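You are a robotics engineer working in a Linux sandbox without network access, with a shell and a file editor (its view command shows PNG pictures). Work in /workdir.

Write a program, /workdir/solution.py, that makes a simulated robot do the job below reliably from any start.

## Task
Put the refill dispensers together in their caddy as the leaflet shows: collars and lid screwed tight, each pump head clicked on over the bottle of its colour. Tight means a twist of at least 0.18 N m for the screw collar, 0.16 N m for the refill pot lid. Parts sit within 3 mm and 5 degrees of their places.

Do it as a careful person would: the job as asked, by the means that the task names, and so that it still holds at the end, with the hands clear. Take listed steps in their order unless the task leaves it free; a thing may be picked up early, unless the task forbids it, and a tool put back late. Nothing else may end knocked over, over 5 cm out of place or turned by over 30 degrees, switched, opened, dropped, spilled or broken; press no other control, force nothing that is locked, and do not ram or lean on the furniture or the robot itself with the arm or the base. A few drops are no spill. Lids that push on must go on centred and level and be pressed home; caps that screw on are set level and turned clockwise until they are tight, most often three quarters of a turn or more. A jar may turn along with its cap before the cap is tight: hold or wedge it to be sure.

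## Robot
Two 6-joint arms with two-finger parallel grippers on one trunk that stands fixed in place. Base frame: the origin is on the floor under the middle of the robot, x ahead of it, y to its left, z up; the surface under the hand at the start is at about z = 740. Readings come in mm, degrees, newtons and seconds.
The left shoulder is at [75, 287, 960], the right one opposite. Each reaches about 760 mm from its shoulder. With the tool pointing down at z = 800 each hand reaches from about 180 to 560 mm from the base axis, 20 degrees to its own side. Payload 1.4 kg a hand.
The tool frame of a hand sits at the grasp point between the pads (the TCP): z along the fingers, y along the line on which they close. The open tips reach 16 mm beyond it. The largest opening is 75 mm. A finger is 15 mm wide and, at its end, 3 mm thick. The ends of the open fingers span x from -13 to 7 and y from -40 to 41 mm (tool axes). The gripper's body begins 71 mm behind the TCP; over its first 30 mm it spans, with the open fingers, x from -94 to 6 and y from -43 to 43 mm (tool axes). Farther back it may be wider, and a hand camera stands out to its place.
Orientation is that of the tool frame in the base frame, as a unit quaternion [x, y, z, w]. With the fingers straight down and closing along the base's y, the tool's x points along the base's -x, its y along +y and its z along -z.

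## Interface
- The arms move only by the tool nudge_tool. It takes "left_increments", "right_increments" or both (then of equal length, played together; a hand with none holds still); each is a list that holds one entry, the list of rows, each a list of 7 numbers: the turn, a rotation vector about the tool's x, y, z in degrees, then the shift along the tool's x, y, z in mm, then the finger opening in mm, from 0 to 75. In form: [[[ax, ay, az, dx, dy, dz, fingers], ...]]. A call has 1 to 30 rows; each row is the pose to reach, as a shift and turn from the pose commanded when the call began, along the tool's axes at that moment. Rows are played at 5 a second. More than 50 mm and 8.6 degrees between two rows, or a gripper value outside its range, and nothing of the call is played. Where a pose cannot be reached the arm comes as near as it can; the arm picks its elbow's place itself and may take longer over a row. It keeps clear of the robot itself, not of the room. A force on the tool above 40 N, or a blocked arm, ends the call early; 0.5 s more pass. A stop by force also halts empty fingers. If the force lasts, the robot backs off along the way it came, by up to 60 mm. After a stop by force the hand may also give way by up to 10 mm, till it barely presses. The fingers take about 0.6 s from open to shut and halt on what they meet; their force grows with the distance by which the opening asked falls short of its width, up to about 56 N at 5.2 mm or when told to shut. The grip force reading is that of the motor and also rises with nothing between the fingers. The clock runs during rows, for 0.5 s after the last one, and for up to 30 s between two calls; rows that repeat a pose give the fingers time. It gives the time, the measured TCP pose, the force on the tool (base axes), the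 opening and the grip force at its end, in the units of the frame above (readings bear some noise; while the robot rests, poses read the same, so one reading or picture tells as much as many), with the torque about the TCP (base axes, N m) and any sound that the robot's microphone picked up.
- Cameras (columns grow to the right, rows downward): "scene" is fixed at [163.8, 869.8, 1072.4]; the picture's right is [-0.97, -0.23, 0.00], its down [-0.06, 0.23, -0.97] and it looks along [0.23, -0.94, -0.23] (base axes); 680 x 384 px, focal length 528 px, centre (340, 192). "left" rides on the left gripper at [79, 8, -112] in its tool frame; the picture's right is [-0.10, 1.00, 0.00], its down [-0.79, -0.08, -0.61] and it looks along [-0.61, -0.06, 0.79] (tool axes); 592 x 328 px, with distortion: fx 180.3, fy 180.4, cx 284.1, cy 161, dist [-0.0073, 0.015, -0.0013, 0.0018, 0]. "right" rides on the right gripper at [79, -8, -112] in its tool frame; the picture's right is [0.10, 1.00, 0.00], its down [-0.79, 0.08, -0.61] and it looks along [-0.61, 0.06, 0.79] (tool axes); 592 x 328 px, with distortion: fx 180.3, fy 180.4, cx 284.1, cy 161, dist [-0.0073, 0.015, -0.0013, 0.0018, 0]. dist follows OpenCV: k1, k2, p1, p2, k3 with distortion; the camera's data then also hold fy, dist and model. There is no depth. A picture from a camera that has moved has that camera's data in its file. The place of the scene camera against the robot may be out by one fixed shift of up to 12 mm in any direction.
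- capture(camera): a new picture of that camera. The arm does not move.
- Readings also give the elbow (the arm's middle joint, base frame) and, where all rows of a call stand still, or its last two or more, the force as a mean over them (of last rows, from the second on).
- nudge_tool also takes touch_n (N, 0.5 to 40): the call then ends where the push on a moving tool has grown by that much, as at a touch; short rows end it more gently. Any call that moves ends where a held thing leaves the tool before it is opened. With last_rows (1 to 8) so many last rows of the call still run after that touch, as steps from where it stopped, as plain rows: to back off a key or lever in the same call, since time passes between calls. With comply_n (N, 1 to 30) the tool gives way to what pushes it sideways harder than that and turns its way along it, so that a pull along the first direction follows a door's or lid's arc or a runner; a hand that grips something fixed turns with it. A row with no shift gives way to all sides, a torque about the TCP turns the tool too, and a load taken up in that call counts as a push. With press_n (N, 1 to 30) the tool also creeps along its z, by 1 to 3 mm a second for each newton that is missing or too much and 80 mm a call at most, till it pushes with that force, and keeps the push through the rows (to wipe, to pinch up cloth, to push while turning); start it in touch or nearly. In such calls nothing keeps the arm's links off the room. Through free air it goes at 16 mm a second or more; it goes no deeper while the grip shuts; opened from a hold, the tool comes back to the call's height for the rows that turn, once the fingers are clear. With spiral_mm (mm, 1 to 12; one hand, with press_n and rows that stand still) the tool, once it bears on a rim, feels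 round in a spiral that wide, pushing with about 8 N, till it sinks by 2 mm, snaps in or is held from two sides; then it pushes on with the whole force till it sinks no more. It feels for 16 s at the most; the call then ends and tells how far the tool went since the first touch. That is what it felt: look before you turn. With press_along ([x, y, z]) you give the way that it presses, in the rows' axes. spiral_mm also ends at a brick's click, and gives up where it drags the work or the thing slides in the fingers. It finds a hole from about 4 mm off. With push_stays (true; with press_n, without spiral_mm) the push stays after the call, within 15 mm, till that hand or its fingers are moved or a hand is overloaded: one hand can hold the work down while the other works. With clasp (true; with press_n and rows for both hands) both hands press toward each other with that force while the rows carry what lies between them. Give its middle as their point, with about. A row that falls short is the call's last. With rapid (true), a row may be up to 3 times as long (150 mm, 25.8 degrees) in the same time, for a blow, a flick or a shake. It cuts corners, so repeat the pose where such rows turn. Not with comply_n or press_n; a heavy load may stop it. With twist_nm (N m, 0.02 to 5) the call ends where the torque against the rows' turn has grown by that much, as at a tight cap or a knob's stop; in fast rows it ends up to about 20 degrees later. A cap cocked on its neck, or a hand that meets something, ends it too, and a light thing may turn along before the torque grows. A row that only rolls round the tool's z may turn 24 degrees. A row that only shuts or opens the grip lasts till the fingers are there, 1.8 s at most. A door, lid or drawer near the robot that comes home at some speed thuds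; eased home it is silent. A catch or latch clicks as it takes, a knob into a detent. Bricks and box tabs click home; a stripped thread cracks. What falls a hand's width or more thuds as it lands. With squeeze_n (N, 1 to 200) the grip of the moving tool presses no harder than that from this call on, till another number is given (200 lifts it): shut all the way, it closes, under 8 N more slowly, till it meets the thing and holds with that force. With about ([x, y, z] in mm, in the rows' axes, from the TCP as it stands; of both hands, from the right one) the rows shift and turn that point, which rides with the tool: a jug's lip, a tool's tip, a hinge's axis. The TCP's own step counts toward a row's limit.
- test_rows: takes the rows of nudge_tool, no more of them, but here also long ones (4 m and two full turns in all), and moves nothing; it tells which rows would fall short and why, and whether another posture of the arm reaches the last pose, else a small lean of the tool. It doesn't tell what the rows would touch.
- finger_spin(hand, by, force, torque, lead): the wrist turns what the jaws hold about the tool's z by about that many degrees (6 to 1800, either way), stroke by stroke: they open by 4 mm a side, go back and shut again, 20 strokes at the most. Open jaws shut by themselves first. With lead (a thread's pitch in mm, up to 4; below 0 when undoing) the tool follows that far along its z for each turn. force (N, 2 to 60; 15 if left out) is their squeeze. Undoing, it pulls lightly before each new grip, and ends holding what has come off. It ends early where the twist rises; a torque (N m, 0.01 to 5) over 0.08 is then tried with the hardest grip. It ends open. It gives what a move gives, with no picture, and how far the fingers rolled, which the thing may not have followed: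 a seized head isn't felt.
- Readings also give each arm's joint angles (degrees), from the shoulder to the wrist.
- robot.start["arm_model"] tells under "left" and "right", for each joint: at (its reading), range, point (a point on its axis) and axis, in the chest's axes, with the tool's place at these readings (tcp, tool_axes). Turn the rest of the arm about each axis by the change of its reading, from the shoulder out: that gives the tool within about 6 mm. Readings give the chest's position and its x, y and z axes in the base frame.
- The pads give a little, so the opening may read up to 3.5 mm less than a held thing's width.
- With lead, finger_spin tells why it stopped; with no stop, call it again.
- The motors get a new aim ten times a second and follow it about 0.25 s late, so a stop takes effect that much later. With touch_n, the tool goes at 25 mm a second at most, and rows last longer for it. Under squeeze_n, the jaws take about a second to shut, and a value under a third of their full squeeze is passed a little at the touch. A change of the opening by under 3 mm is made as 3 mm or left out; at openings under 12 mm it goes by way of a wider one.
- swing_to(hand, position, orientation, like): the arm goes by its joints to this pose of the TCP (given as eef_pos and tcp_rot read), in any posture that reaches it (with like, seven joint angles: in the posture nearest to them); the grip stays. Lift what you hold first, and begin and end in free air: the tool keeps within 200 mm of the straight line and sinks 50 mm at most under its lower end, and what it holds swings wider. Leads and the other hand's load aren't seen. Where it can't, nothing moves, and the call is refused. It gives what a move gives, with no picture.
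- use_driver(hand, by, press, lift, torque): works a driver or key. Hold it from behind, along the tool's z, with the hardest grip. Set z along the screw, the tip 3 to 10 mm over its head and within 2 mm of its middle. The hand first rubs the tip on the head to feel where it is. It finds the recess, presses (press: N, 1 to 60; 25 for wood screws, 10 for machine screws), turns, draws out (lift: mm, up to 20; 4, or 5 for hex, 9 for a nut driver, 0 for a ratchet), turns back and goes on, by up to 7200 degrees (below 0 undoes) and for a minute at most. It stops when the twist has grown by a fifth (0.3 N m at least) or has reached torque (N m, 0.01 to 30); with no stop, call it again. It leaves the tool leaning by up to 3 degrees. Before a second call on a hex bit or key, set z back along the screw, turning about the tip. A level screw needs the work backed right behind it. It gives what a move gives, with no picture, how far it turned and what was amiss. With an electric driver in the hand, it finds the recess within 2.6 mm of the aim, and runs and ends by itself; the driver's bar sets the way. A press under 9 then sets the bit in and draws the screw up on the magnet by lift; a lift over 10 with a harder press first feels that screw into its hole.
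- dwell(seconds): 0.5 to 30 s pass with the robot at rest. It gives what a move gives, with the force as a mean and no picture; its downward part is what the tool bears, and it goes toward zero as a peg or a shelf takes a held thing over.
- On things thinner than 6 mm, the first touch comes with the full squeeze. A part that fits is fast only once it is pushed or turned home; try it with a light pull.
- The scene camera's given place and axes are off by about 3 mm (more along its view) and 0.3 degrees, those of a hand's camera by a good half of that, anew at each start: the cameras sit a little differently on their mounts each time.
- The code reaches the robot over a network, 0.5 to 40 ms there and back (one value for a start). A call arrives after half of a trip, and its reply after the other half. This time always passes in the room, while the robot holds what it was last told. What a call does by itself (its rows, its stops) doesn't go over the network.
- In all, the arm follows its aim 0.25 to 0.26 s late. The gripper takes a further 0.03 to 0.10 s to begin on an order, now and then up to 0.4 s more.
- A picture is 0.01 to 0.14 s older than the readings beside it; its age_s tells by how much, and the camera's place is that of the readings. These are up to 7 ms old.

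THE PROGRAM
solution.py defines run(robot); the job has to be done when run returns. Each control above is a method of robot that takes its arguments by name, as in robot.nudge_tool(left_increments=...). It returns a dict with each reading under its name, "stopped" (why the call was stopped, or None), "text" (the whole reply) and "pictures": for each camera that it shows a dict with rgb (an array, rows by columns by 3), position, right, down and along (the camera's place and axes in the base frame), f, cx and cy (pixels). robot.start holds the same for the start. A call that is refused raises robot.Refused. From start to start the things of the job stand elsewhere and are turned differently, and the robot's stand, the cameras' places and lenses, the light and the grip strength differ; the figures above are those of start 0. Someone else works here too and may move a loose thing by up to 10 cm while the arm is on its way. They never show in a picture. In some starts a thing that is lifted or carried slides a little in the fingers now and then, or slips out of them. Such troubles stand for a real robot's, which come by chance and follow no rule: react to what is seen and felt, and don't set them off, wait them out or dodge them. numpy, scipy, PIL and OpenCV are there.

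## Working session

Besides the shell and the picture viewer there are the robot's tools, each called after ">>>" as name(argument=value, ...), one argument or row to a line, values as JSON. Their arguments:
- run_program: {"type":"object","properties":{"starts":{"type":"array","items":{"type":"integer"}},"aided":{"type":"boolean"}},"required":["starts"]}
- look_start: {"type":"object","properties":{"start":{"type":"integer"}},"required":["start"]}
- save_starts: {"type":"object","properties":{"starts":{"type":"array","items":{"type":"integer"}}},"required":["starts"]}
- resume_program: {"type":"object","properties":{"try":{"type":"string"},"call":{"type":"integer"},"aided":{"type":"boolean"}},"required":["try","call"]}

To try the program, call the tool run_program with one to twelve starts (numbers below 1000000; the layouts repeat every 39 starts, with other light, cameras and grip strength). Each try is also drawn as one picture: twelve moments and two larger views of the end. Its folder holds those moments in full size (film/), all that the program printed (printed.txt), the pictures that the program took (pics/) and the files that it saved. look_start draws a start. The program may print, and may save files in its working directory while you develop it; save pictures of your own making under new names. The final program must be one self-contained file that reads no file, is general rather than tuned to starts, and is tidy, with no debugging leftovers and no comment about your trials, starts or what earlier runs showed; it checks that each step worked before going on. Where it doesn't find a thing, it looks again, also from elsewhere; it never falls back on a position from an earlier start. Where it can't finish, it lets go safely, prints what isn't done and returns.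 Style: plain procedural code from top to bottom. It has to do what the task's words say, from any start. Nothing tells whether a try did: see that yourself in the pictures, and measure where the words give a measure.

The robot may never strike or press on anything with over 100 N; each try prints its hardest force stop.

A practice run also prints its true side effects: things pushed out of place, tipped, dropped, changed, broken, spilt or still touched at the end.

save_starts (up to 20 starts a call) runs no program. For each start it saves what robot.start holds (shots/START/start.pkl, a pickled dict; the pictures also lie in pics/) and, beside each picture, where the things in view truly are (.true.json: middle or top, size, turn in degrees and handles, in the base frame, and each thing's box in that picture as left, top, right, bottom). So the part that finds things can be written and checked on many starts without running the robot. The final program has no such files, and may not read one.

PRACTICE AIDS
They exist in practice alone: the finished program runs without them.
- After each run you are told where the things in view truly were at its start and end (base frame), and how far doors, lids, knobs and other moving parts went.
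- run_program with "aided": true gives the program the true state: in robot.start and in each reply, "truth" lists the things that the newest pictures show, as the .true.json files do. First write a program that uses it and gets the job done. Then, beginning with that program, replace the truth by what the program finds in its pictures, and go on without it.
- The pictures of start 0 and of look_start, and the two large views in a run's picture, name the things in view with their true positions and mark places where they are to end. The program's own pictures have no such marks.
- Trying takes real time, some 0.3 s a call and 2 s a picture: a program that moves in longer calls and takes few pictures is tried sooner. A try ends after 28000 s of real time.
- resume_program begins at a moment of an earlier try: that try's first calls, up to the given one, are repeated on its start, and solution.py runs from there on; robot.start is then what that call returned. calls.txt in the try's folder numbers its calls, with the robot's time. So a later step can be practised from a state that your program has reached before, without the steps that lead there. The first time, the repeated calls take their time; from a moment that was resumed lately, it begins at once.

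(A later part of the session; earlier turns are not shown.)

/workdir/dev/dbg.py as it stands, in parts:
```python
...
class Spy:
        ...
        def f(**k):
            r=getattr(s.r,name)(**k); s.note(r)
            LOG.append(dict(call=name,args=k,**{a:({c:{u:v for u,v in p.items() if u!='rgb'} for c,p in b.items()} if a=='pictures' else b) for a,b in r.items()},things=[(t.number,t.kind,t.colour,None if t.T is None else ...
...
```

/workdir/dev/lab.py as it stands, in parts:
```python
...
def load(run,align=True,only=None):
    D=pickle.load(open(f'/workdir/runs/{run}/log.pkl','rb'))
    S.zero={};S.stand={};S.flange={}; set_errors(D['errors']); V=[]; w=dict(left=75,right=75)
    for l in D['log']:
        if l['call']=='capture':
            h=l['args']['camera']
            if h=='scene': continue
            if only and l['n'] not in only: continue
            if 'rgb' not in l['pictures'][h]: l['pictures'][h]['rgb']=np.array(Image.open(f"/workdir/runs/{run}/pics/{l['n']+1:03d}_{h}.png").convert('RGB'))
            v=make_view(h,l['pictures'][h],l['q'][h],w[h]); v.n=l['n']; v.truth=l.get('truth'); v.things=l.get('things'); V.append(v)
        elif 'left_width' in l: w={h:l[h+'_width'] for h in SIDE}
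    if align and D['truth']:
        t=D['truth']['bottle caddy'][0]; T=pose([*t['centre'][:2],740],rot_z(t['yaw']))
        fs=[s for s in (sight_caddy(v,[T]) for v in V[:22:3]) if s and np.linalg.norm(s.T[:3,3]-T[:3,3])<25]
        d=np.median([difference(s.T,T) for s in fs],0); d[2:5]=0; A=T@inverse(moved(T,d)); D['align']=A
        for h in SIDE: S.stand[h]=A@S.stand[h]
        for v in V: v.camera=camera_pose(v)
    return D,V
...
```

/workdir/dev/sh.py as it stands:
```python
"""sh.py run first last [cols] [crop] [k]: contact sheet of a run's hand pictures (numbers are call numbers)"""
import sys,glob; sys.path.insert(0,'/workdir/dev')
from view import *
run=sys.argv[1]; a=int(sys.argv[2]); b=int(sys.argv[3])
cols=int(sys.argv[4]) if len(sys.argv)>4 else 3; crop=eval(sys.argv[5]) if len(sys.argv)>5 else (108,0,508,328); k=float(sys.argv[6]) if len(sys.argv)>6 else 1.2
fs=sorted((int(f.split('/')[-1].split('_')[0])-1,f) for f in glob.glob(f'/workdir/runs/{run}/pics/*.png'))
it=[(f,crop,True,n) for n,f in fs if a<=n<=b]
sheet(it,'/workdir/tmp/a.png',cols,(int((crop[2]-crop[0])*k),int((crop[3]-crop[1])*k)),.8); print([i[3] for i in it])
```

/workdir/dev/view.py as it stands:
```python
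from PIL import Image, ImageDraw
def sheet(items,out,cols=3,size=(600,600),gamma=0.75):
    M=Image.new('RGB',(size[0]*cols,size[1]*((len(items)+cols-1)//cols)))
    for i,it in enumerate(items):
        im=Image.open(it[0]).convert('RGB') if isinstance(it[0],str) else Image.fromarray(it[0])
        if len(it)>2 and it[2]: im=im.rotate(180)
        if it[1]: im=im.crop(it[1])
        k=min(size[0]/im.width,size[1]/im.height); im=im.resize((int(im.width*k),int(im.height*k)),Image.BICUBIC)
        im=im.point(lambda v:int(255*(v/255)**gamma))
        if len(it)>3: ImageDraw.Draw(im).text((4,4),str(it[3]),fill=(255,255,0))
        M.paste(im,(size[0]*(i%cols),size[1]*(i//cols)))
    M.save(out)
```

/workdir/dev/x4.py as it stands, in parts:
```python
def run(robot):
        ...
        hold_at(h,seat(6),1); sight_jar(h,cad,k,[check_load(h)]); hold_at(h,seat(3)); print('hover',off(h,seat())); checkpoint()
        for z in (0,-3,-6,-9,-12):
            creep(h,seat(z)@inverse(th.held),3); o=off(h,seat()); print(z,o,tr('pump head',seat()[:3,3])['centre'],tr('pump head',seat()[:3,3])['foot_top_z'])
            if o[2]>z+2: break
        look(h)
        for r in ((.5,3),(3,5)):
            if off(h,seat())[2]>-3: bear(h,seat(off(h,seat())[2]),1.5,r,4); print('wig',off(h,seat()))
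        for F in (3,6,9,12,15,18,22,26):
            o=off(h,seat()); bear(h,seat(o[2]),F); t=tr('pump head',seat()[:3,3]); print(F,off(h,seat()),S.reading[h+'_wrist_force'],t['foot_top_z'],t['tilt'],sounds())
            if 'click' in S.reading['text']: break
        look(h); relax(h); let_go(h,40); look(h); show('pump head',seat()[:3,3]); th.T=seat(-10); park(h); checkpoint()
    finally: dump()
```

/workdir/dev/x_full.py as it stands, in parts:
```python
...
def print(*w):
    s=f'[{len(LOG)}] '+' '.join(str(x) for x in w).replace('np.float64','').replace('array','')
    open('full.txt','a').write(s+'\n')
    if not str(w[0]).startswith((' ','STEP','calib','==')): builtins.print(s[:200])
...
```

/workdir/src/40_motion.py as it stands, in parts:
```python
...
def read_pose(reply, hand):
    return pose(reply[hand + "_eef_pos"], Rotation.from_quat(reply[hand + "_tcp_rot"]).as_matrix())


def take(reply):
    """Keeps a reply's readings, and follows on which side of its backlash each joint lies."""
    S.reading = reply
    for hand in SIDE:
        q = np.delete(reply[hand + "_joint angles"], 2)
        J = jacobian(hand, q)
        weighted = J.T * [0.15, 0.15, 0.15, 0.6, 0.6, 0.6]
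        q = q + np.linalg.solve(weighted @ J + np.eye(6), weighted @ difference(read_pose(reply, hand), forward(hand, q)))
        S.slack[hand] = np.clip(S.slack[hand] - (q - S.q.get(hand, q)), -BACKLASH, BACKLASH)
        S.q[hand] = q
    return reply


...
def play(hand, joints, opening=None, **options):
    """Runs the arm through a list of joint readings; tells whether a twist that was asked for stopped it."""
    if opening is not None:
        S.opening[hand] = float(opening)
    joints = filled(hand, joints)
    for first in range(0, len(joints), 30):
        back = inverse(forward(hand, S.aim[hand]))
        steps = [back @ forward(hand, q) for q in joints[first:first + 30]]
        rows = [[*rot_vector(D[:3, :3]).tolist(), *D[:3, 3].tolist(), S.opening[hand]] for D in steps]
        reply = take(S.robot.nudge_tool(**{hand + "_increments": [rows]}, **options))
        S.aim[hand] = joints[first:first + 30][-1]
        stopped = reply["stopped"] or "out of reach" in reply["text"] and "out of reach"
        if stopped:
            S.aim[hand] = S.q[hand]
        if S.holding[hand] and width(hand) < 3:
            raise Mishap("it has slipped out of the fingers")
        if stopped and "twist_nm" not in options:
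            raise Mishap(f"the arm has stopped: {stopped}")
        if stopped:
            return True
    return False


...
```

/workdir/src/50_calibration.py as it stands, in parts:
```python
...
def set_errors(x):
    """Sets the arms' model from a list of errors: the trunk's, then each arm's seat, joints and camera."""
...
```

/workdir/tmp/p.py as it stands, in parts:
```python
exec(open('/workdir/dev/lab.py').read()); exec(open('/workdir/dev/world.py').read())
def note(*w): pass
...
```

```bash
cd /workdir; awk -F'[][]' '$2>=196 && $2<=240' runs/023_start0/full.txt | cut -c1-230; echo; awk -F'[][]' '$2>=555 && $2<=600' runs/023_start10/full.txt | cut -c1-230; grep -h "travel lacks" runs/023_*/full.txt | tr '\n' ' '
```

```text
[196]   down [-0.72  1.28 -0.64  0.02 -0.1  -0.01]
[199]   refit caddy 44 0.93 -0.0 [-0.32 -0.   -0.01 -0.   -0.   -0.12]
[199]   refit bottle 110 0.93 0.01 [-0.42  0.55 -0.01  0.02  0.02 -0.03]
[200]   refit bottle 111 0.94 0.011 [-0.03  0.15 -0.78  0.52  0.04  0.01]
[200]   seat True [-0.45  0.7  -0.78  0.52  0.04  0.01]
[200] == checkpoint 200 an insert into the green bottle 40
[200] STEP an insert into the green bottle
[202]   refit insert 71 0.89 0.005 [-0.06  1.19  0.05 -0.01  0.01 -0.  ]
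[202]  plan insert white [ 401.41 -142.33  812.62] 0 -87 173 246 [((0.4), 'right', (105, (7.5)), (285, (7.5)), ([313.93, -34.19, 761.77]))] inf
[205]   refit insert 62 0.57 -0.001 [-1.   -0.09 -0.   -0.01 -0.   -0.  ]
[205]   refit insert 62 0.57 -0.001 [-0.02 -0.02 -0.   -0.01 -0.   -0.  ]
[207]   refit insert 66 0.81 -0.009 [-0.52 -1.15 -0.02  0.02  0.01 -0.  ]
[207]   refit insert 128 0.62 -0.011 [ 0.19  0.2  -0.02  0.    0.    0.  ]
[210]   refit insert 28 0.57 -0.008 [-0.   -0.38 -0.02  0.   -0.   -0.  ]
[210]   shut 10.9 [-1.63 -0.58 -2.35  0.07 -0.17 -0.01]
[212]   load insert 41 0.86 -0.002 [10.59  6.14  0.49  2.5  -6.01  0.02] 10.9
[214]   load insert 39 0.84 -0.0 [-0.2   0.69 -0.01  0.36  0.1   0.  ] 10.9
[214]   refit caddy 46 0.87 0.0 [ 1.88  1.3   0.01  0.   -0.    0.15]
[214]   refit bottle 111 0.81 0.009 [-0.78 -0.25 -0.01  0.01  0.01 -0.61]
[219] an insert into the green bottle: the arm has stopped: stopped in row 24 (right hand): the force on the tool passed its limit at 40 N (the readings are from after the stop); the commanded pose is now the measured one
[236] an insert into the green bottle, getting clear: the arm has stopped: out of reach
[240]   refit insert 103 0.41 0.004 [-3.04 -2.81  0.   -0.01 -0.01 -0.  ]
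[240]   find insert white []
[240]   find insert white [(0.44, 0.3, [507.0, 117.0], 84)]

[557]   load head 48 0.4 0.032 [-0.17 -0.12  0.   -0.   -0.07 -0.  ] 16.8
[557]   refit caddy 45 0.93 0.0 [ 0.88  1.42  0.02 -0.    0.    0.  ]
[557]   refit bottle 4 1.0 0.0 [-0.05 -0.01  0.    0.   -0.    0.03]
[564]   load head 48 0.35 -0.005 [ 0.    0.04 -0.   -0.01  0.01  0.03] 16.8
[564]   refit caddy 45 0.95 -0.0 [ 0.43 -0.54 -0.02 -0.01  0.   -0.01]
[564]   refit bottle 3 1.0 0.001 [-0.2  -0.04  0.    0.   -0.   -0.02]
[570]   hover [ -1.31  -0.78 125.53  -0.27   0.02  -0.63]
[571]   touch [ -1.58   0.49 123.16   0.18  -0.19  -0.69]
[572]   wiggle [ -0.66   0.55 122.73  -0.    -0.57  -0.21]
[573]   wiggle [ -0.01   1.81 123.22   0.29  -0.64  -0.38]
[574]   press 8 [ -1.95   1.6  120.84   0.35  -0.12  -0.73] False
[575]   press 13 [ -3.36   1.82 119.43   0.29   0.15  -0.74] False
[576]   press 17 [ -4.55   2.5  118.49   0.64   0.2   -0.79] False
[577] the green head on its bottle: the arm has stopped: out of reach
[583]   load head 47 0.51 0.003 [-2.27  2.97 -5.17  4.28  1.92 -1.27] 16.4
[589]   find head green []
[589]   find head green [(0.76, 0.91, [316.0, -236.0], 0), (0.51, 0.89, [315.0, -237.0], 180), (0.52, 0.81, [308.0, -240.0], 90), (0.41, 0.81, [325.0, -239.0], 90)]
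[593]   find head green [(0.81, 0.88, [315.0, -237.0], 0), (0.55, 0.86, [328.0, -238.0], 90), (0.59, 0.81, [306.0, -237.0], 90), (0.51, 0.9, [317.0, -238.0], 180)]
[593]  plan head green [ 314.73 -237.24  749.  ] 0 -166 69 55 [((0.7), 'right', (262, (0.0)), (262, (0.0)), ([330.6 , -94.93, 866.57]))] inf
[595]   refit head 56 0.8 0.006 [-1.19  0.24  0.    0.    0.01  0.  ]
[595]   refit head 56 0.8 0.006 [ 0.   -0.01  0.    0.    0.01  0.  ]
[597]   refit head 56 0.75 -0.128 [-0.34 -3.82 -0.08  0.   -0.    3.11]
[597]   refit head 117 0.54 -0.064 [-0.36 -1.23 -0.06 -0.   -0.   -1.63]
[598] the green head on its bottle: the arm has stopped: stopped in row 4 (right hand): the force on the tool passed its limit at 42 N (the readings are from after the stop); the commanded pose is now the measured one
```

View /workdir/runs/023_start10/film.png

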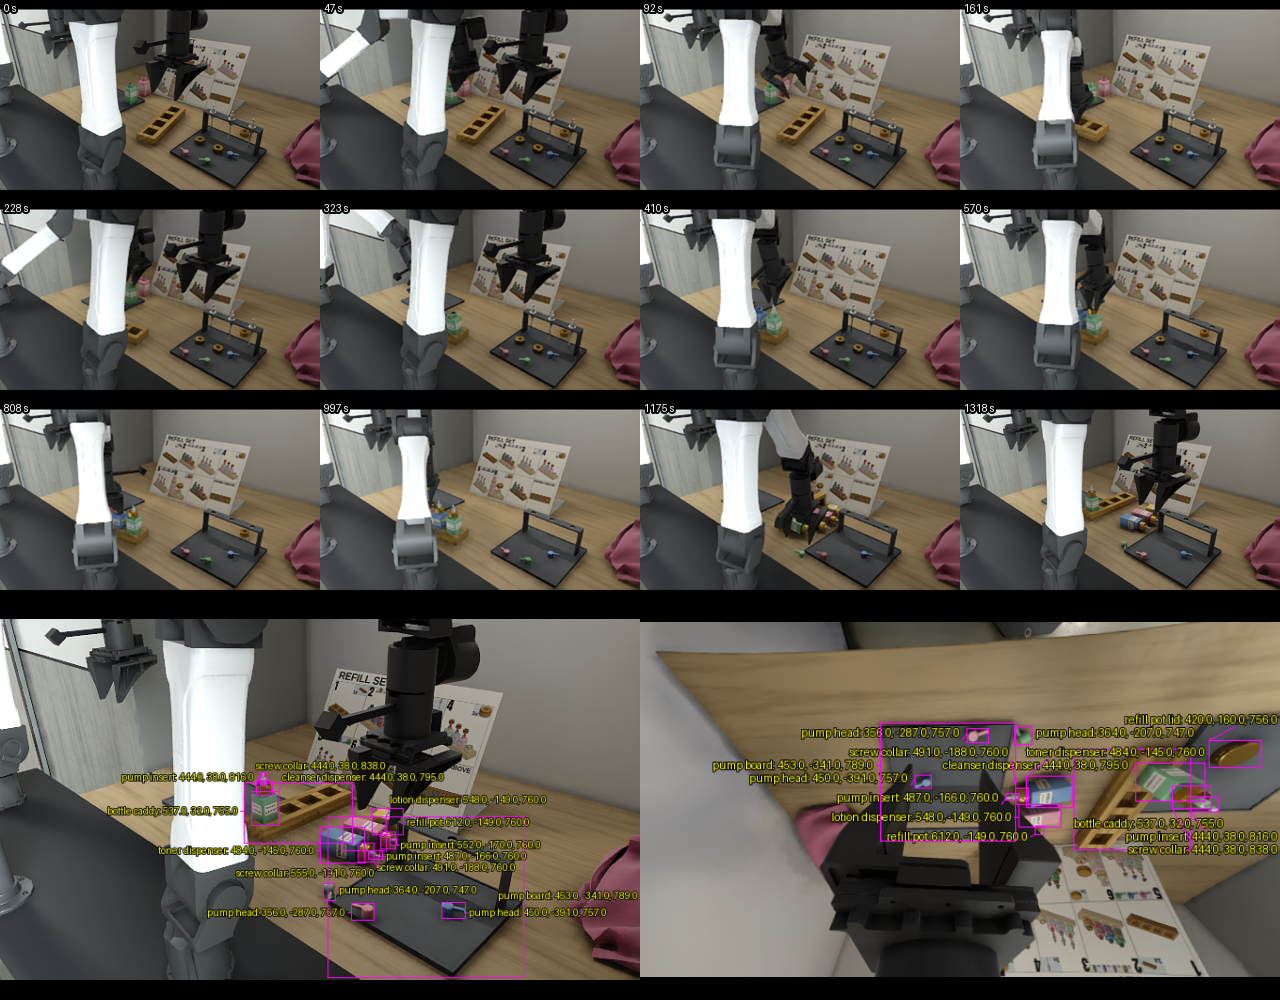

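```bash
cd /workdir; cat > dev/calls.py <<'E'
"""calls.py run first last [-t]: readings of the calls"""
import sys,pickle,numpy as np
np.set_printoptions(precision=1,suppress=True,linewidth=200)
D=pickle.load(open(f'/workdir/runs/{sys.argv[1]}/log.pkl','rb'))
for l in D['log'][int(sys.argv[2])-1:int(sys.argv[3])]:
    if l['call']=='capture':
        if '-c' in sys.argv: print(l['n'],'capture',[(t['name'][-8:],t['centre'],t['yaw'],t['tilt']) for t in l.get('truth') or [] if any(k in t['name'] for k in sys.argv[sys.argv.index('-c')+1].split(','))])
        continue
    h=[k for k in l['args'] if 'incr' in k][0].split('_')[0]; r=np.array(l['args'][h+'_increments'][0])
    print(l['n'],h[0],len(r),r[-1],'|',np.array(l[h+'_eef_pos']),np.array(l[h+'_wrist_force']),l[h+'_width'],np.delete(l[h+'_joint angles'],2) if '-q' in sys.argv else '',[x[:330] for x in l['text'].split('\n') if not x.startswith(('time','left_','right_','chest'))])
E
python3 dev/calls.py 023_start10 574 600 -q | cut -c1-620; python3 dev/calls.py 023_start0 211 236 -q | cut -c1-620
```

```text
574 r 8 [ -1.5  -4.9  -1.6 -21.8   6.9  10.8   0. ] | [324.9 -71.1 889. ] [-1.4 -1.5 10. ] 16.8 [  62.2    9.8  130.9   25.   124.  -107.7] ["right joints allow a turn about the tool's z of: [240.0, -10.0]"]
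575 r 7 [ -1.4  -4.5  -1.3 -19.7   8.6   8.2   0. ] | [323.6 -70.9 887.5] [-0.7  0.4 13.2] 16.8 [  62.4   10.   130.9   25.2  123.8 -107.4] ["right joints allow a turn about the tool's z of: [240.0, -10.0]"]
576 r 6 [ -1.2  -3.6  -0.8 -15.3   6.6   6.9   0. ] | [322.3 -70.3 886.7] [-0.1 -1.3 18.4] 16.8 [  62.6   10.   131.1   24.9  123.6 -107.1] ["right joints allow a turn about the tool's z of: [240.0, -10.0]"]
577 r 6 [ -1.2  -3.6  -0.7 -14.8   6.3   7.1   0. ] | [321.8 -69.8 886.6] [-1.1 -0.9 18.2] 16.8 [  62.7   10.   131.1   24.8  123.6 -107.1] ["right hand out of reach, approached as far as the arm can: row 2 (row 2: the arm would meet the robot's body; short by 6.0 mm and 2.0 degrees)", "right joints allow a turn about the tool's z of: [0.0, -10.0]"]
578 r 2 [-0.  -0.  -0.  -0.1  0.  -0.1  0. ] | [321.8 -69.8 886.6] [-0.9 -0.5 18. ] 16.8 [  62.7   10.   131.2   24.8  123.6 -107.1] ["right joints allow a turn about the tool's z of: [0.0, -10.0]"]
579 r 6 [ -0.1   0.1   0.1  18.4  -1.4 -23.6   0. ] | [317.1 -73.  889. ] [1.3 1.7 7.7] 16.8 [  61.3    8.5  128.9   31.2  118.9 -108.8] ["right joints allow a turn about the tool's z of: [240.0, 0.0]"]
580 r 30 [-46.8 -19.8 124.9  -6.5 102.1  46.6   0. ] | [ 295.8 -173.9  830.6] [-2.   1.2  9.2] 16.4 [ 23.8  28.9 107.5  56.1  79.  -15.2] ["right joints allow a turn about the tool's z of: [140.0, -100.0]"]
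581 r 30 [-31.5  15.9  98.  -46.1 -60.1  12.1   0. ] | [ 342.3 -212.6  780.4] [-0.8 -0.7  2.5] 16.4 [ -4.7  50.1 100.4  59.2  62.2  57.8] ["right joints allow a turn about the tool's z of: [60.0, -180.0]", 'heard: thud']
582 r 7 [  0.   -0.    0.  -41.1  -5.7  56.    0. ] | [ 339.5 -216.   766.1] [-1.5 -0.6 30.7] 16.4 [ -6.   52.7 100.9  56.8  60.7  55.4] ["right joints allow a turn about the tool's z of: [60.0, -180.0]"]
584 r 27 [-0.2 -4.6 -0.5 -6.7  0.6 10.6  0. ] | [ 337.2 -214.4  760.3] [-0.1 -3.1 32.2] 16.4 [ -5.4  51.7 103.2  53.7  61.8  57.6] ["right joints allow a turn about the tool's z of: [50.0, -180.0]", 'the right forearm leant on something, up to 29 N']
585 r 4 [ 0.6 -0.8  0.2 -5.8 -2.7  3.5  0. ] | [ 335.8 -215.   758.5] [-0.6 -1.8 33.1] 16.4 [ -5.5  52.  103.2  53.6  62.   57.6] ["right joints allow a turn about the tool's z of: [60.0, -180.0]"]
586 r 2 [ 0.   0.   0.   0.   0.   0.  28.4] | [ 331.8 -216.4  760.3] [-0.8 -1.5 35.2] 27.3 [ -5.5  51.9 103.3  54.8  62.8  58.1] ["right joints allow a turn about the tool's z of: [60.0, -180.0]"]
587 r 14 [ 14.5   7.4   8.8  37.3 -59.7 -52.9  28.4] | [ 300.8 -236.6  774.6] [2.9 1.6 6.4] 28.9 [ -8.   51.7 103.6  63.8  68.1  56.7] ["right joints allow a turn about the tool's z of: [60.0, -180.0]", 'the right forearm leant on something, up to 4 N']
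588 r 27 [  6.3 -51.3 -90.5  29.5  61.7 -18.1  75. ] | [ 324.6 -209.7  770. ] [-0.8 -2.8  1.8] 74.9 [ 17.9  32.  116.3  35.6  87.8  -2.3] ["right joints allow a turn about the tool's z of: [120.0, -120.0]", 'the right forearm leant on something, up to 4 N']
590 r 12 [  8.2  -0.   37.8  74.3 -11.9 -20.8  75. ] | [ 268.8 -235.9  789.8] [ 1.6  1.1 -0.7] 74.9 [ 14.7  16.7 133.8  32.6  94.8  31.4] ["right joints allow a turn about the tool's z of: [90.0, -140.0]"]
592 r 18 [-14.4  -0.2 -68.5   0.2 -13.9  -0.6  75. ] | [ 265.5 -250.9  792.1] [-0.3  0.5  0.7] 74.9 [ 14.3  14.7 135.7  32.9  82.  -37.5] ["right joints allow a turn about the tool's z of: [170.0, -80.0]"]
594 r 14 [ -5.5  10.9 -47.    1.8  -5.2  36.2  35. ] | [ 266.2 -251.2  757.9] [-2.  -0.3  2.7] 34.7 [ 22.3  24.2 135.2  33.   86.6 -77.3] ["right joints allow a turn about the tool's z of: [210.0, -30.0]"]
596 r 11 [ 0.4  0.1 -0.1 -0.2  2.2 31.4 35. ] | [ 264.4 -251.6  753.4] [ 0.6  3.5 29.7] 34.3 [ 24.   25.3 135.7  31.7  88.7 -76.1] ["right joints allow a turn about the tool's z of: [210.0, -40.0]"]
598 r 28 [ 0.   0.1 -1.3  8.   1.5 11.6 35. ] | [ 265.5 -252.7  757.8] [-0.1  1.5  4. ] 35.1 [ 24.1  25.9 133.8  35.1  89.1 -79.3] ["right joints allow a turn about the tool's z of: [210.0, -30.0]", 'stops so far: 1, the hardest at 42 N', 'stopped in row 4 (right hand): the force on the tool passed its limit at 42 N (the readings are from after the stop); the commanded pose is now the measured one']
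599 r 2 [ 0.  0.  0.  0.  0.  0. 35.] | [ 265.5 -252.6  757.6] [-1.   0.7  6.2] 35.1 [ 24.1  25.9 133.8  35.1  89.1 -79.3] ["right joints allow a turn about the tool's z of: [210.0, -30.0]", 'stops so far: 1, the hardest at 42 N']
600 r 9 [  0.   -0.1   0.1   2.1  12.6 -47.8  35. ] | [ 259.5 -256.6  797.7] [ 0.1 -0.4 -1.8] 35.1 [ 23.8  18.2 132.3  45.7  89.1 -79.6] ["right joints allow a turn about the tool's z of: [210.0, -30.0]", 'stops so far: 1, the hardest at 42 N']
211 r 15 [  0.    0.   -0.  -18.2  -3.3 -90.1   0. ] | [ 410.5 -132.1  948.5] [-0.3 -0.1 -1.1] 10.9 [26.1 25.5 79.5 64.  92.8  6. ] ["right joints allow a turn about the tool's z of: [110.0, -130.0]"]
213 r 10 [ -1.    6.1   2.6  44.9 135.8 -24.5   0. ] | [319.7 -20.9 965.5] [0.7 0.8 0.4] 10.9 [45.2 28.9 70.8 75.5 92.7 28.1] ["right joints allow a turn about the tool's z of: [90.0, -150.0]"]
215 r 7 [ 0.7  0.1 -0.5  0.2  1.7 14.8  0. ] | [320.3 -19.1 951.6] [ 0.4 -0.4  1. ] 10.9 [45.4 29.8 72.7 73.2 93.  27.9] ["right joints allow a turn about the tool's z of: [90.0, -150.0]"]
216 r 29 [-0.1  0.   0.3  6.5  1.9 63.6  0. ] | [319.3 -19.6 938.9] [ 0.7  0.3 25.2] 10.9 [45.4 25.7 81.5 64.7 92.8 27.8] ["right joints allow a turn about the tool's z of: [90.0, -150.0]"]
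217 r 24 [ 0.1 -0.   0.  -0.1 -0.2  0.   0. ] | [319.2 -19.3 939.3] [-2.7 -2.9 23.1] 10.9 [45.4 25.3 81.9 64.3 92.8 27.8] ["right joints allow a turn about the tool's z of: [90.0, -150.0]"]
218 r 24 [ 0. -0.  0. -0. -0.  0.  0.] | [319.1 -18.8 939.3] [-0.5 -2.  23.9] 10.9 [45.4 25.4 81.8 64.3 92.6 27.8] ["right joints allow a turn about the tool's z of: [90.0, -150.0]"]
219 r 24 [ 0. -0. -0. -0. -0.  0.  0.] | [316.8 -19.1 927.5] [1.7 1.1 1.8] 10.9 [45.4 26.9 82.3 64.  92.1 27.9] ["right joints allow a turn about the tool's z of: [90.0, -150.0]", 'stops so far: 1, the hardest at 40 N', 'stopped in row 24 (right hand): the force on the tool passed its limit at 40 N (the readings are from after the stop); the commanded pose is now the measured one']
220 r 2 [-0.  -0.   0.  -0.1  0.  -0.2  0. ] | [316.9 -19.2 927.3] [1.4 1.4 2.2] 10.9 [45.4 27.  82.3 64.  92.1 27.9] ["right joints allow a turn about the tool's z of: [90.0, -150.0]", 'stops so far: 1, the hardest at 40 N']
221 r 15 [  0.1   0.    0.1 -12.1   0.3 -93.8   0. ] | [ 319.2  -18.7 1018.7] [-2.2 -3.4 -1.9] 10.9 [45.2 29.1 58.  85.5 92.1 27.7] ["right joints allow a turn about the tool's z of: [90.0, -150.0]", 'stops so far: 1, the hardest at 40 N']
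222 r 13 [   2.2    2.3  -32.9  -47.5 -137.7   72.8    0. ] | [ 411.  -132.6  948. ] [1.  1.2 1.4] 10.9 [ 29.   31.2  71.6  72.4  92.6 -21.1] ["right joints allow a turn about the tool's z of: [140.0, -100.0]", 'stops so far: 1, the hardest at 40 N']
223 r 3 [ 0.1 -0.3  0.1  0.7 -1.3  5.7  0. ] | [ 411.9 -133.2  942.6] [2.5 0.7 0.2] 10.9 [ 28.8  31.2  72.9  70.9  92.6 -21.2] ["right joints allow a turn about the tool's z of: [140.0, -100.0]", 'stops so far: 1, the hardest at 40 N']
224 r 3 [-0.1  0.1 -0.   0.3  0.2 -1.2  0. ] | [ 412.2 -133.1  942.2] [-0.1 -0.4 -0.5] 10.9 [ 28.8  31.2  73.   70.8  92.6 -21.2] ["right joints allow a turn about the tool's z of: [140.0, -100.0]", 'stops so far: 1, the hardest at 40 N']
225 r 3 [ 0. -0. -0. -0.  0. -0.  0.] | [ 412.2 -133.2  942.2] [ 0.3  0.3 -0.6] 10.9 [ 28.8  31.2  73.   70.8  92.6 -21.2] ["right joints allow a turn about the tool's z of: [140.0, -100.0]", 'stops so far: 1, the hardest at 40 N']
226 r 3 [-0.  0. -0. -0.  0.  0.  0.] | [ 412.6 -133.3  942.6] [-1.  -1.3 -1.4] 10.9 [ 28.8  31.2  72.9  70.8  92.6 -21.3] ["right joints allow a turn about the tool's z of: [140.0, -100.0]", 'stops so far: 1, the hardest at 40 N']
227 r 3 [ 0.  -0.   0.  -0.   0.1 -0.   0. ] | [ 413.  -133.   942.9] [-0.3  0.4 -0.3] 10.9 [ 28.8  31.2  72.8  70.8  92.6 -21.3] ["right joints allow a turn about the tool's z of: [140.0, -100.0]", 'stops so far: 1, the hardest at 40 N']
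228 r 3 [ 0.  -0.  -0.  -0.  -0.  -0.1  0. ] | [ 413.1 -133.5  943.2] [-2.  -0.7 -1. ] 10.9 [ 28.7  31.2  72.8  70.8  92.6 -21.3] ["right joints allow a turn about the tool's z of: [140.0, -100.0]", 'stops so far: 1, the hardest at 40 N']
229 r 27 [-0.2  0.5 -0.   4.2  6.7 68.   0. ] | [ 410.1 -133.7  933.6] [ 1.   2.4 26.2] 10.9 [ 29.1  27.4  80.5  63.8  93.3 -21. ] ["right joints allow a turn about the tool's z of: [140.0, -100.0]", 'stops so far: 1, the hardest at 40 N']
230 r 24 [-0.2 -0.1 -0.   0.2 -0.5  0.1  0. ] | [ 411.3 -133.7  934.9] [-4.2 -0.2 24.8] 10.9 [ 29.1  27.   80.9  63.2  93.4 -21.2] ["right joints allow a turn about the tool's z of: [140.0, -100.0]", 'stops so far: 1, the hardest at 40 N']
231 r 24 [-0. -0.  0. -0.  0.  0.  0.] | [ 411.7 -134.2  934.7] [-6.7 -2.4 23.7] 10.9 [ 29.   26.8  81.1  63.   93.4 -21.4] ["right joints allow a turn about the tool's z of: [140.0, -100.0]", 'stops so far: 1, the hardest at 40 N']
232 r 24 [-0.   0.   0.2 -0.   0.1  0.   0. ] | [ 412.8 -134.5  934.8] [-1.7  1.  25.2] 10.9 [ 28.9  27.   80.8  63.   93.4 -21.3] ["right joints allow a turn about the tool's z of: [140.0, -100.0]", 'stops so far: 1, the hardest at 40 N']
233 r 24 [ 0.  -0.  -0.1 -0.  -0.1  0.   0. ] | [ 413.2 -134.7  934.8] [-3.5  0.2 24.3] 10.9 [ 28.9  26.8  81.1  62.7  93.5 -21.3] ["right joints allow a turn about the tool's z of: [140.0, -100.0]", 'stops so far: 1, the hardest at 40 N']
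234 r 24 [-0. -0. -0. -0. -0.  0.  0.] | [ 414.  -135.1  935.3] [-2.7  0.6 24.3] 10.9 [ 28.9  26.8  81.1  62.6  93.6 -21.4] ["right joints allow a turn about the tool's z of: [140.0, -100.0]", 'stops so far: 1, the hardest at 40 N']
235 r 21 [ 0.1  0.  -0.2  0.8  2.9 22.3  0. ] | [ 413.1 -134.1  928.5] [-1.7  1.3 32.7] 10.9 [ 29.5  27.   82.4  61.2  94.7 -21.1] ["right joints allow a turn about the tool's z of: [140.0, -100.0]", 'stops so far: 1, the hardest at 40 N']
236 r 2 [ 0.   0.   0.   0.   0.   0.  22.9] | [ 412.8 -135.   940.9] [0.4 0.  1.1] 23.0 [ 29.8  25.9  81.3  62.8  95.6 -21.1] ["right hand out of reach, approached as far as the arm can: row 1 (row 1: the arm can't take that pose from this posture; short by 0.0 mm and 6.0 degrees)", "right joints allow a turn about the tool's z of: [140.0, -100.0]", 'stops so far: 1, the hardest at 40 N']
```

```bash
cd /workdir; python3 dev/calls.py 023_start0 207 214 -c insert | grep capture | cut -c1-420; awk -F'[][]' '$2>=545 && $2<=556' runs/023_start10/full.txt | cut -c1-260; grep -h " load " runs/023_start{1,9,20,3,10}/full.txt | awk '{s=$0; gsub(/[][]/," ",s); n=split(s,a," "); m=0; for(i=7;i<=12;i++){v=a[i]<0?-a[i]:a[i]; if(v>m)m=v}; if(m>1.5|| a[5]<0.6) print}' | cut -c1-150
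```

```text
207 capture [('p insert', [412.0, -140.0, 812.0], -86.0, 0), ('p insert', [417.0, -210.0, 812.0], -86.0, 0), ('p insert', [421.0, -279.0, 812.0], -86.0, 0)]
210 capture [('p insert', [411.0, -139.0, 813.0], -86.0, 1), ('p insert', [417.0, -210.0, 812.0], -86.0, 0), ('p insert', [421.0, -279.0, 812.0], -86.0, 0)]
212 capture [('p insert', [412.0, -139.0, 900.0], -86.0, 1), ('p insert', [417.0, -210.0, 812.0], -86.0, 0), ('p insert', [421.0, -279.0, 812.0], -86.0, 0)]
214 capture [('p insert', [320.0, -35.0, 918.0], -89.0, 6), ('p insert', [417.0, -210.0, 812.0], -86.0, 0), ('p insert', [421.0, -279.0, 812.0], -86.0, 0)]
[552]   refit head 46 0.41 0.01 [ 0.32  1.48 -0.   -0.    0.   -1.64]
[552]   shut 16.8 [-1.5   4.4   0.75  0.06  0.2  -0.36]
[554]   load head 48 0.51 0.003 [  0.98  -2.41   0.96 -14.23  -1.34  -0.9 ] 16.8
[198]   load bottle 100 0.81 0.002 [ 0.4  -2.   -1.95 -3.36 -0.33  0.33] 39.1
[266]   load insert 28 0.58 -0.008 [0.01 0.28 0.05 0.11 0.25 0.  ] 10.9
[332]   load collar 44 0.66 0.001 [ 0.4   0.04  0.64  0.31 -3.5   0.01] 30.3
[550]   load head 28 0.78 -0.004 [ 0.06 -1.5  -1.79 -0.23 -1.14  1.37] 16.7
[609]   load head 28 0.53 -0.013 [-0.17 -0.25  0.    0.02  0.01 -0.02] 16.7
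[136]   load bottle 101 0.96 -0.002 [ 2.72 -0.24 -4.91 -0.2  -2.89 -0.1 ] 39.1
[280]   load insert 48 0.93 -0.002 [ 0.71  0.42 -7.2  -0.53  3.1  -0.01] 10.9
[386]   load collar 49 0.91 -0.028 [  3.26   1.45 -14.56  -4.74  17.77  -0.06] 29.6
[406]   load collar 50 0.75 -0.015 [ 4.64  1.37 -2.76  1.43 -6.25  0.06] 29.2
[527]   load collar 49 1.0 -0.001 [-0.94 -0.29 -4.48  0.05  0.34 -0.  ] 29.2
[641]   load head 24 0.77 0.002 [-2.28 -2.72 -1.75  1.38 -0.96 -1.48] 16.8
[676]   load head 23 1.0 -0.005 [ 0.56 -0.47 -1.35  0.26  2.14 -1.38] 16.6
[362]   load collar 50 0.57 0.011 [ 0.09  0.03  0.06  0.07  0.01 -0.  ] 30.1
[682]   load head 28 0.9 -0.003 [ 0.34  0.85 -1.2  -1.46 -1.95  0.68] 16.7
[274]   load insert 64 0.71 -0.003 [-12.09  -2.58  -2.01  -2.07  10.34  -0.11] 10.8
[100]   load pot 92 0.99 -0.002 [-0.1   0.23 -3.75  0.32  0.4  -0.68] 39.0
[190]   load bottle 101 0.91 0.002 [ 0.48 -1.15 -2.8  -0.99 -0.43 -0.01] 39.4
[554]   load head 48 0.51 0.003 [  0.98  -2.41   0.96 -14.23  -1.34  -0.9 ] 16.8
[557]   load head 48 0.4 0.032 [-0.17 -0.12  0.   -0.   -0.07 -0.  ] 16.8
[564]   load head 48 0.35 -0.005 [ 0.    0.04 -0.   -0.01  0.01  0.03] 16.8
[583]   load head 47 0.51 0.003 [-2.27  2.97 -5.17  4.28  1.92 -1.27] 16.4
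[617]   load head 35 0.53 0.002 [-0.06 -0.01 -0.   -0.01  0.01 -0.04] 16.8
[619]   load head 35 0.46 0.007 [-0.04 -0.01 -0.03  0.01  0.02 -0.01] 16.8
[623]   load head 38 0.44 0.005 [-0.6   0.92 -5.66  6.45 -8.51 -1.35] 16.8
```

```bash
cd /workdir; rm -f tmp/a.png; python3 dev/sh.py 023_start0 205 214 3 "(178,60,438,328)" 1.9
```

```text
[205, 207, 211, 214]
```

View /workdir/tmp/a.png

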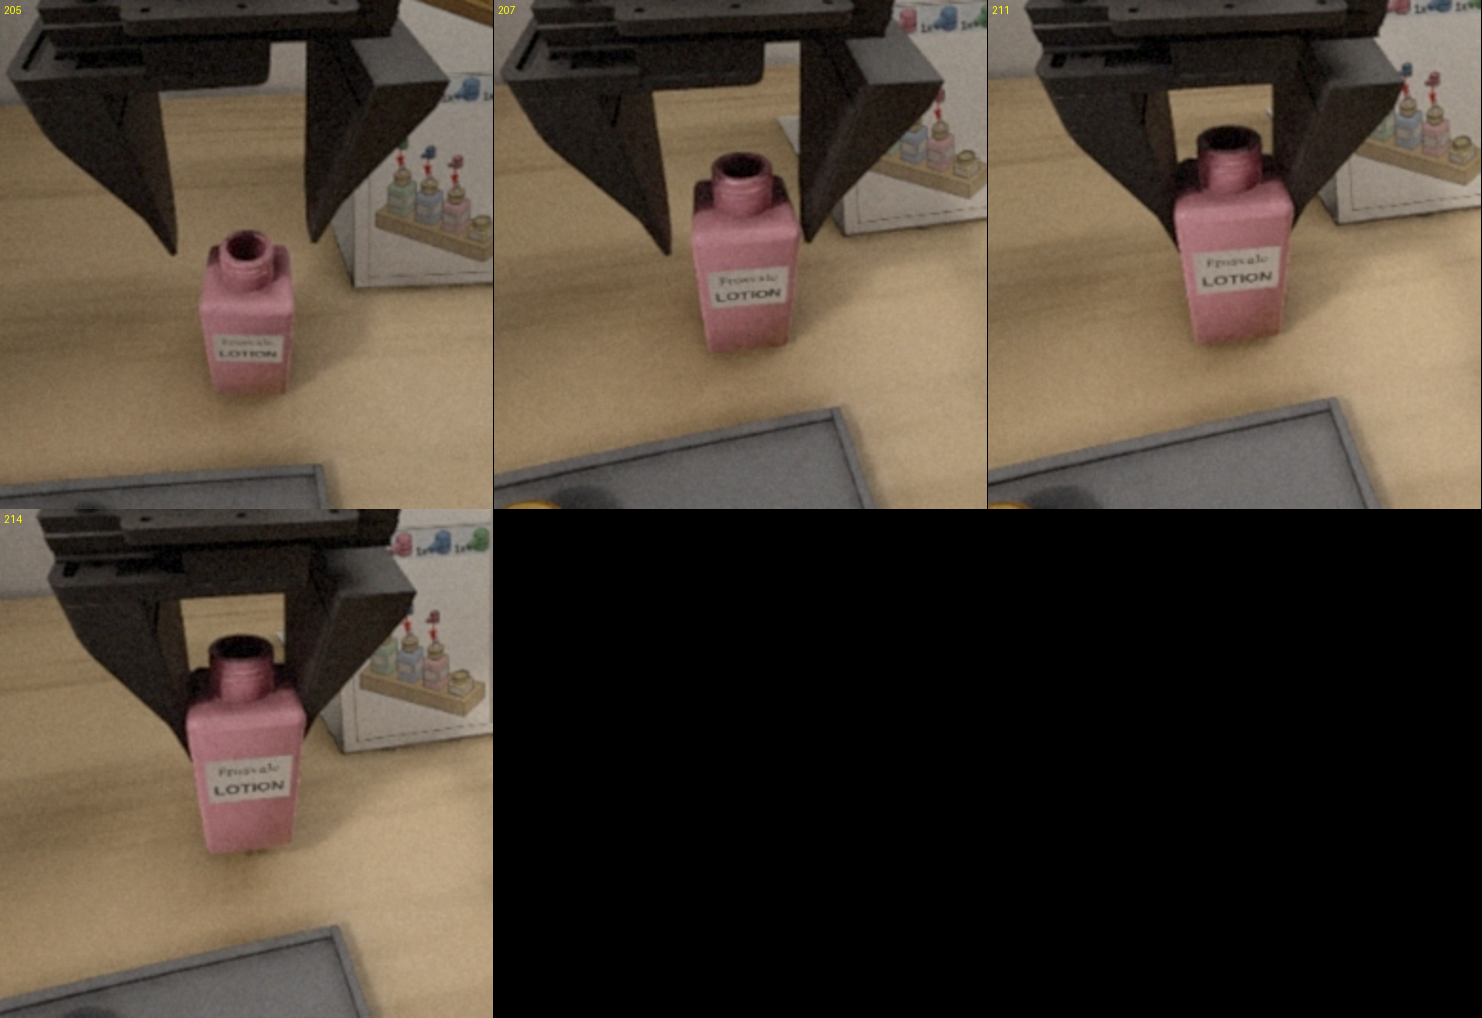

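```bash
cd /workdir; cat > dev/sh.py <<'E'
"""sh.py run first last [cols] [crop] [k]: contact sheet of a run's hand pictures (numbers are call numbers)"""
import sys,glob; sys.path.insert(0,'/workdir/dev')
from view import *
run=sys.argv[1]; a=int(sys.argv[2]); b=int(sys.argv[3])
cols=int(sys.argv[4]) if len(sys.argv)>4 else 3; crop=eval(sys.argv[5]) if len(sys.argv)>5 else (108,0,508,328); k=float(sys.argv[6]) if len(sys.argv)>6 else 1.2
it=[(f,crop,True,n) for n,f in pic_files(run).items() if a<=n<=b]
sheet(it,'/workdir/tmp/a.png',cols,(int((crop[2]-crop[0])*k),int((crop[3]-crop[1])*k)),.8); print([i[3] for i in it])
E
cat >> dev/view.py <<'E'
def pic_files(run):
    import glob
    fs=sorted((int(f.split('/')[-1].split('_')[0]),f) for f in glob.glob(f'/workdir/runs/{run}/pics/*.png'))
    ns=[int(l.split()[0]) for l in open(f'/workdir/runs/{run}/calls.txt') if 'capture' in l]
    fs=[f for n,f in fs if n>0]
    return dict(zip(ns[len(ns)-len(fs):],fs))
E
python3 - <<'E'
def sub(f,a,b,n=1):
    s=open(f).read(); assert a in s,(f,a); open(f,'w').write(s.replace(a,b,n))
sub('/workdir/dev/lab.py','''Image.open(f"/workdir/runs/{run}/pics/{l['n']+1:03d}_{h}.png")''','''Image.open(files[l['n']])''')
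sub('/workdir/dev/lab.py',"""set_errors(D['errors']); V=[];""","""set_errors(D['errors']); V=[]; files=pic_files(run);""")
E
rm -f tmp/a.png; python3 dev/sh.py 023_start0 205 214 5 "(218,60,398,328)" 1.7
```

```text
[205, 207, 210, 212, 214]
```

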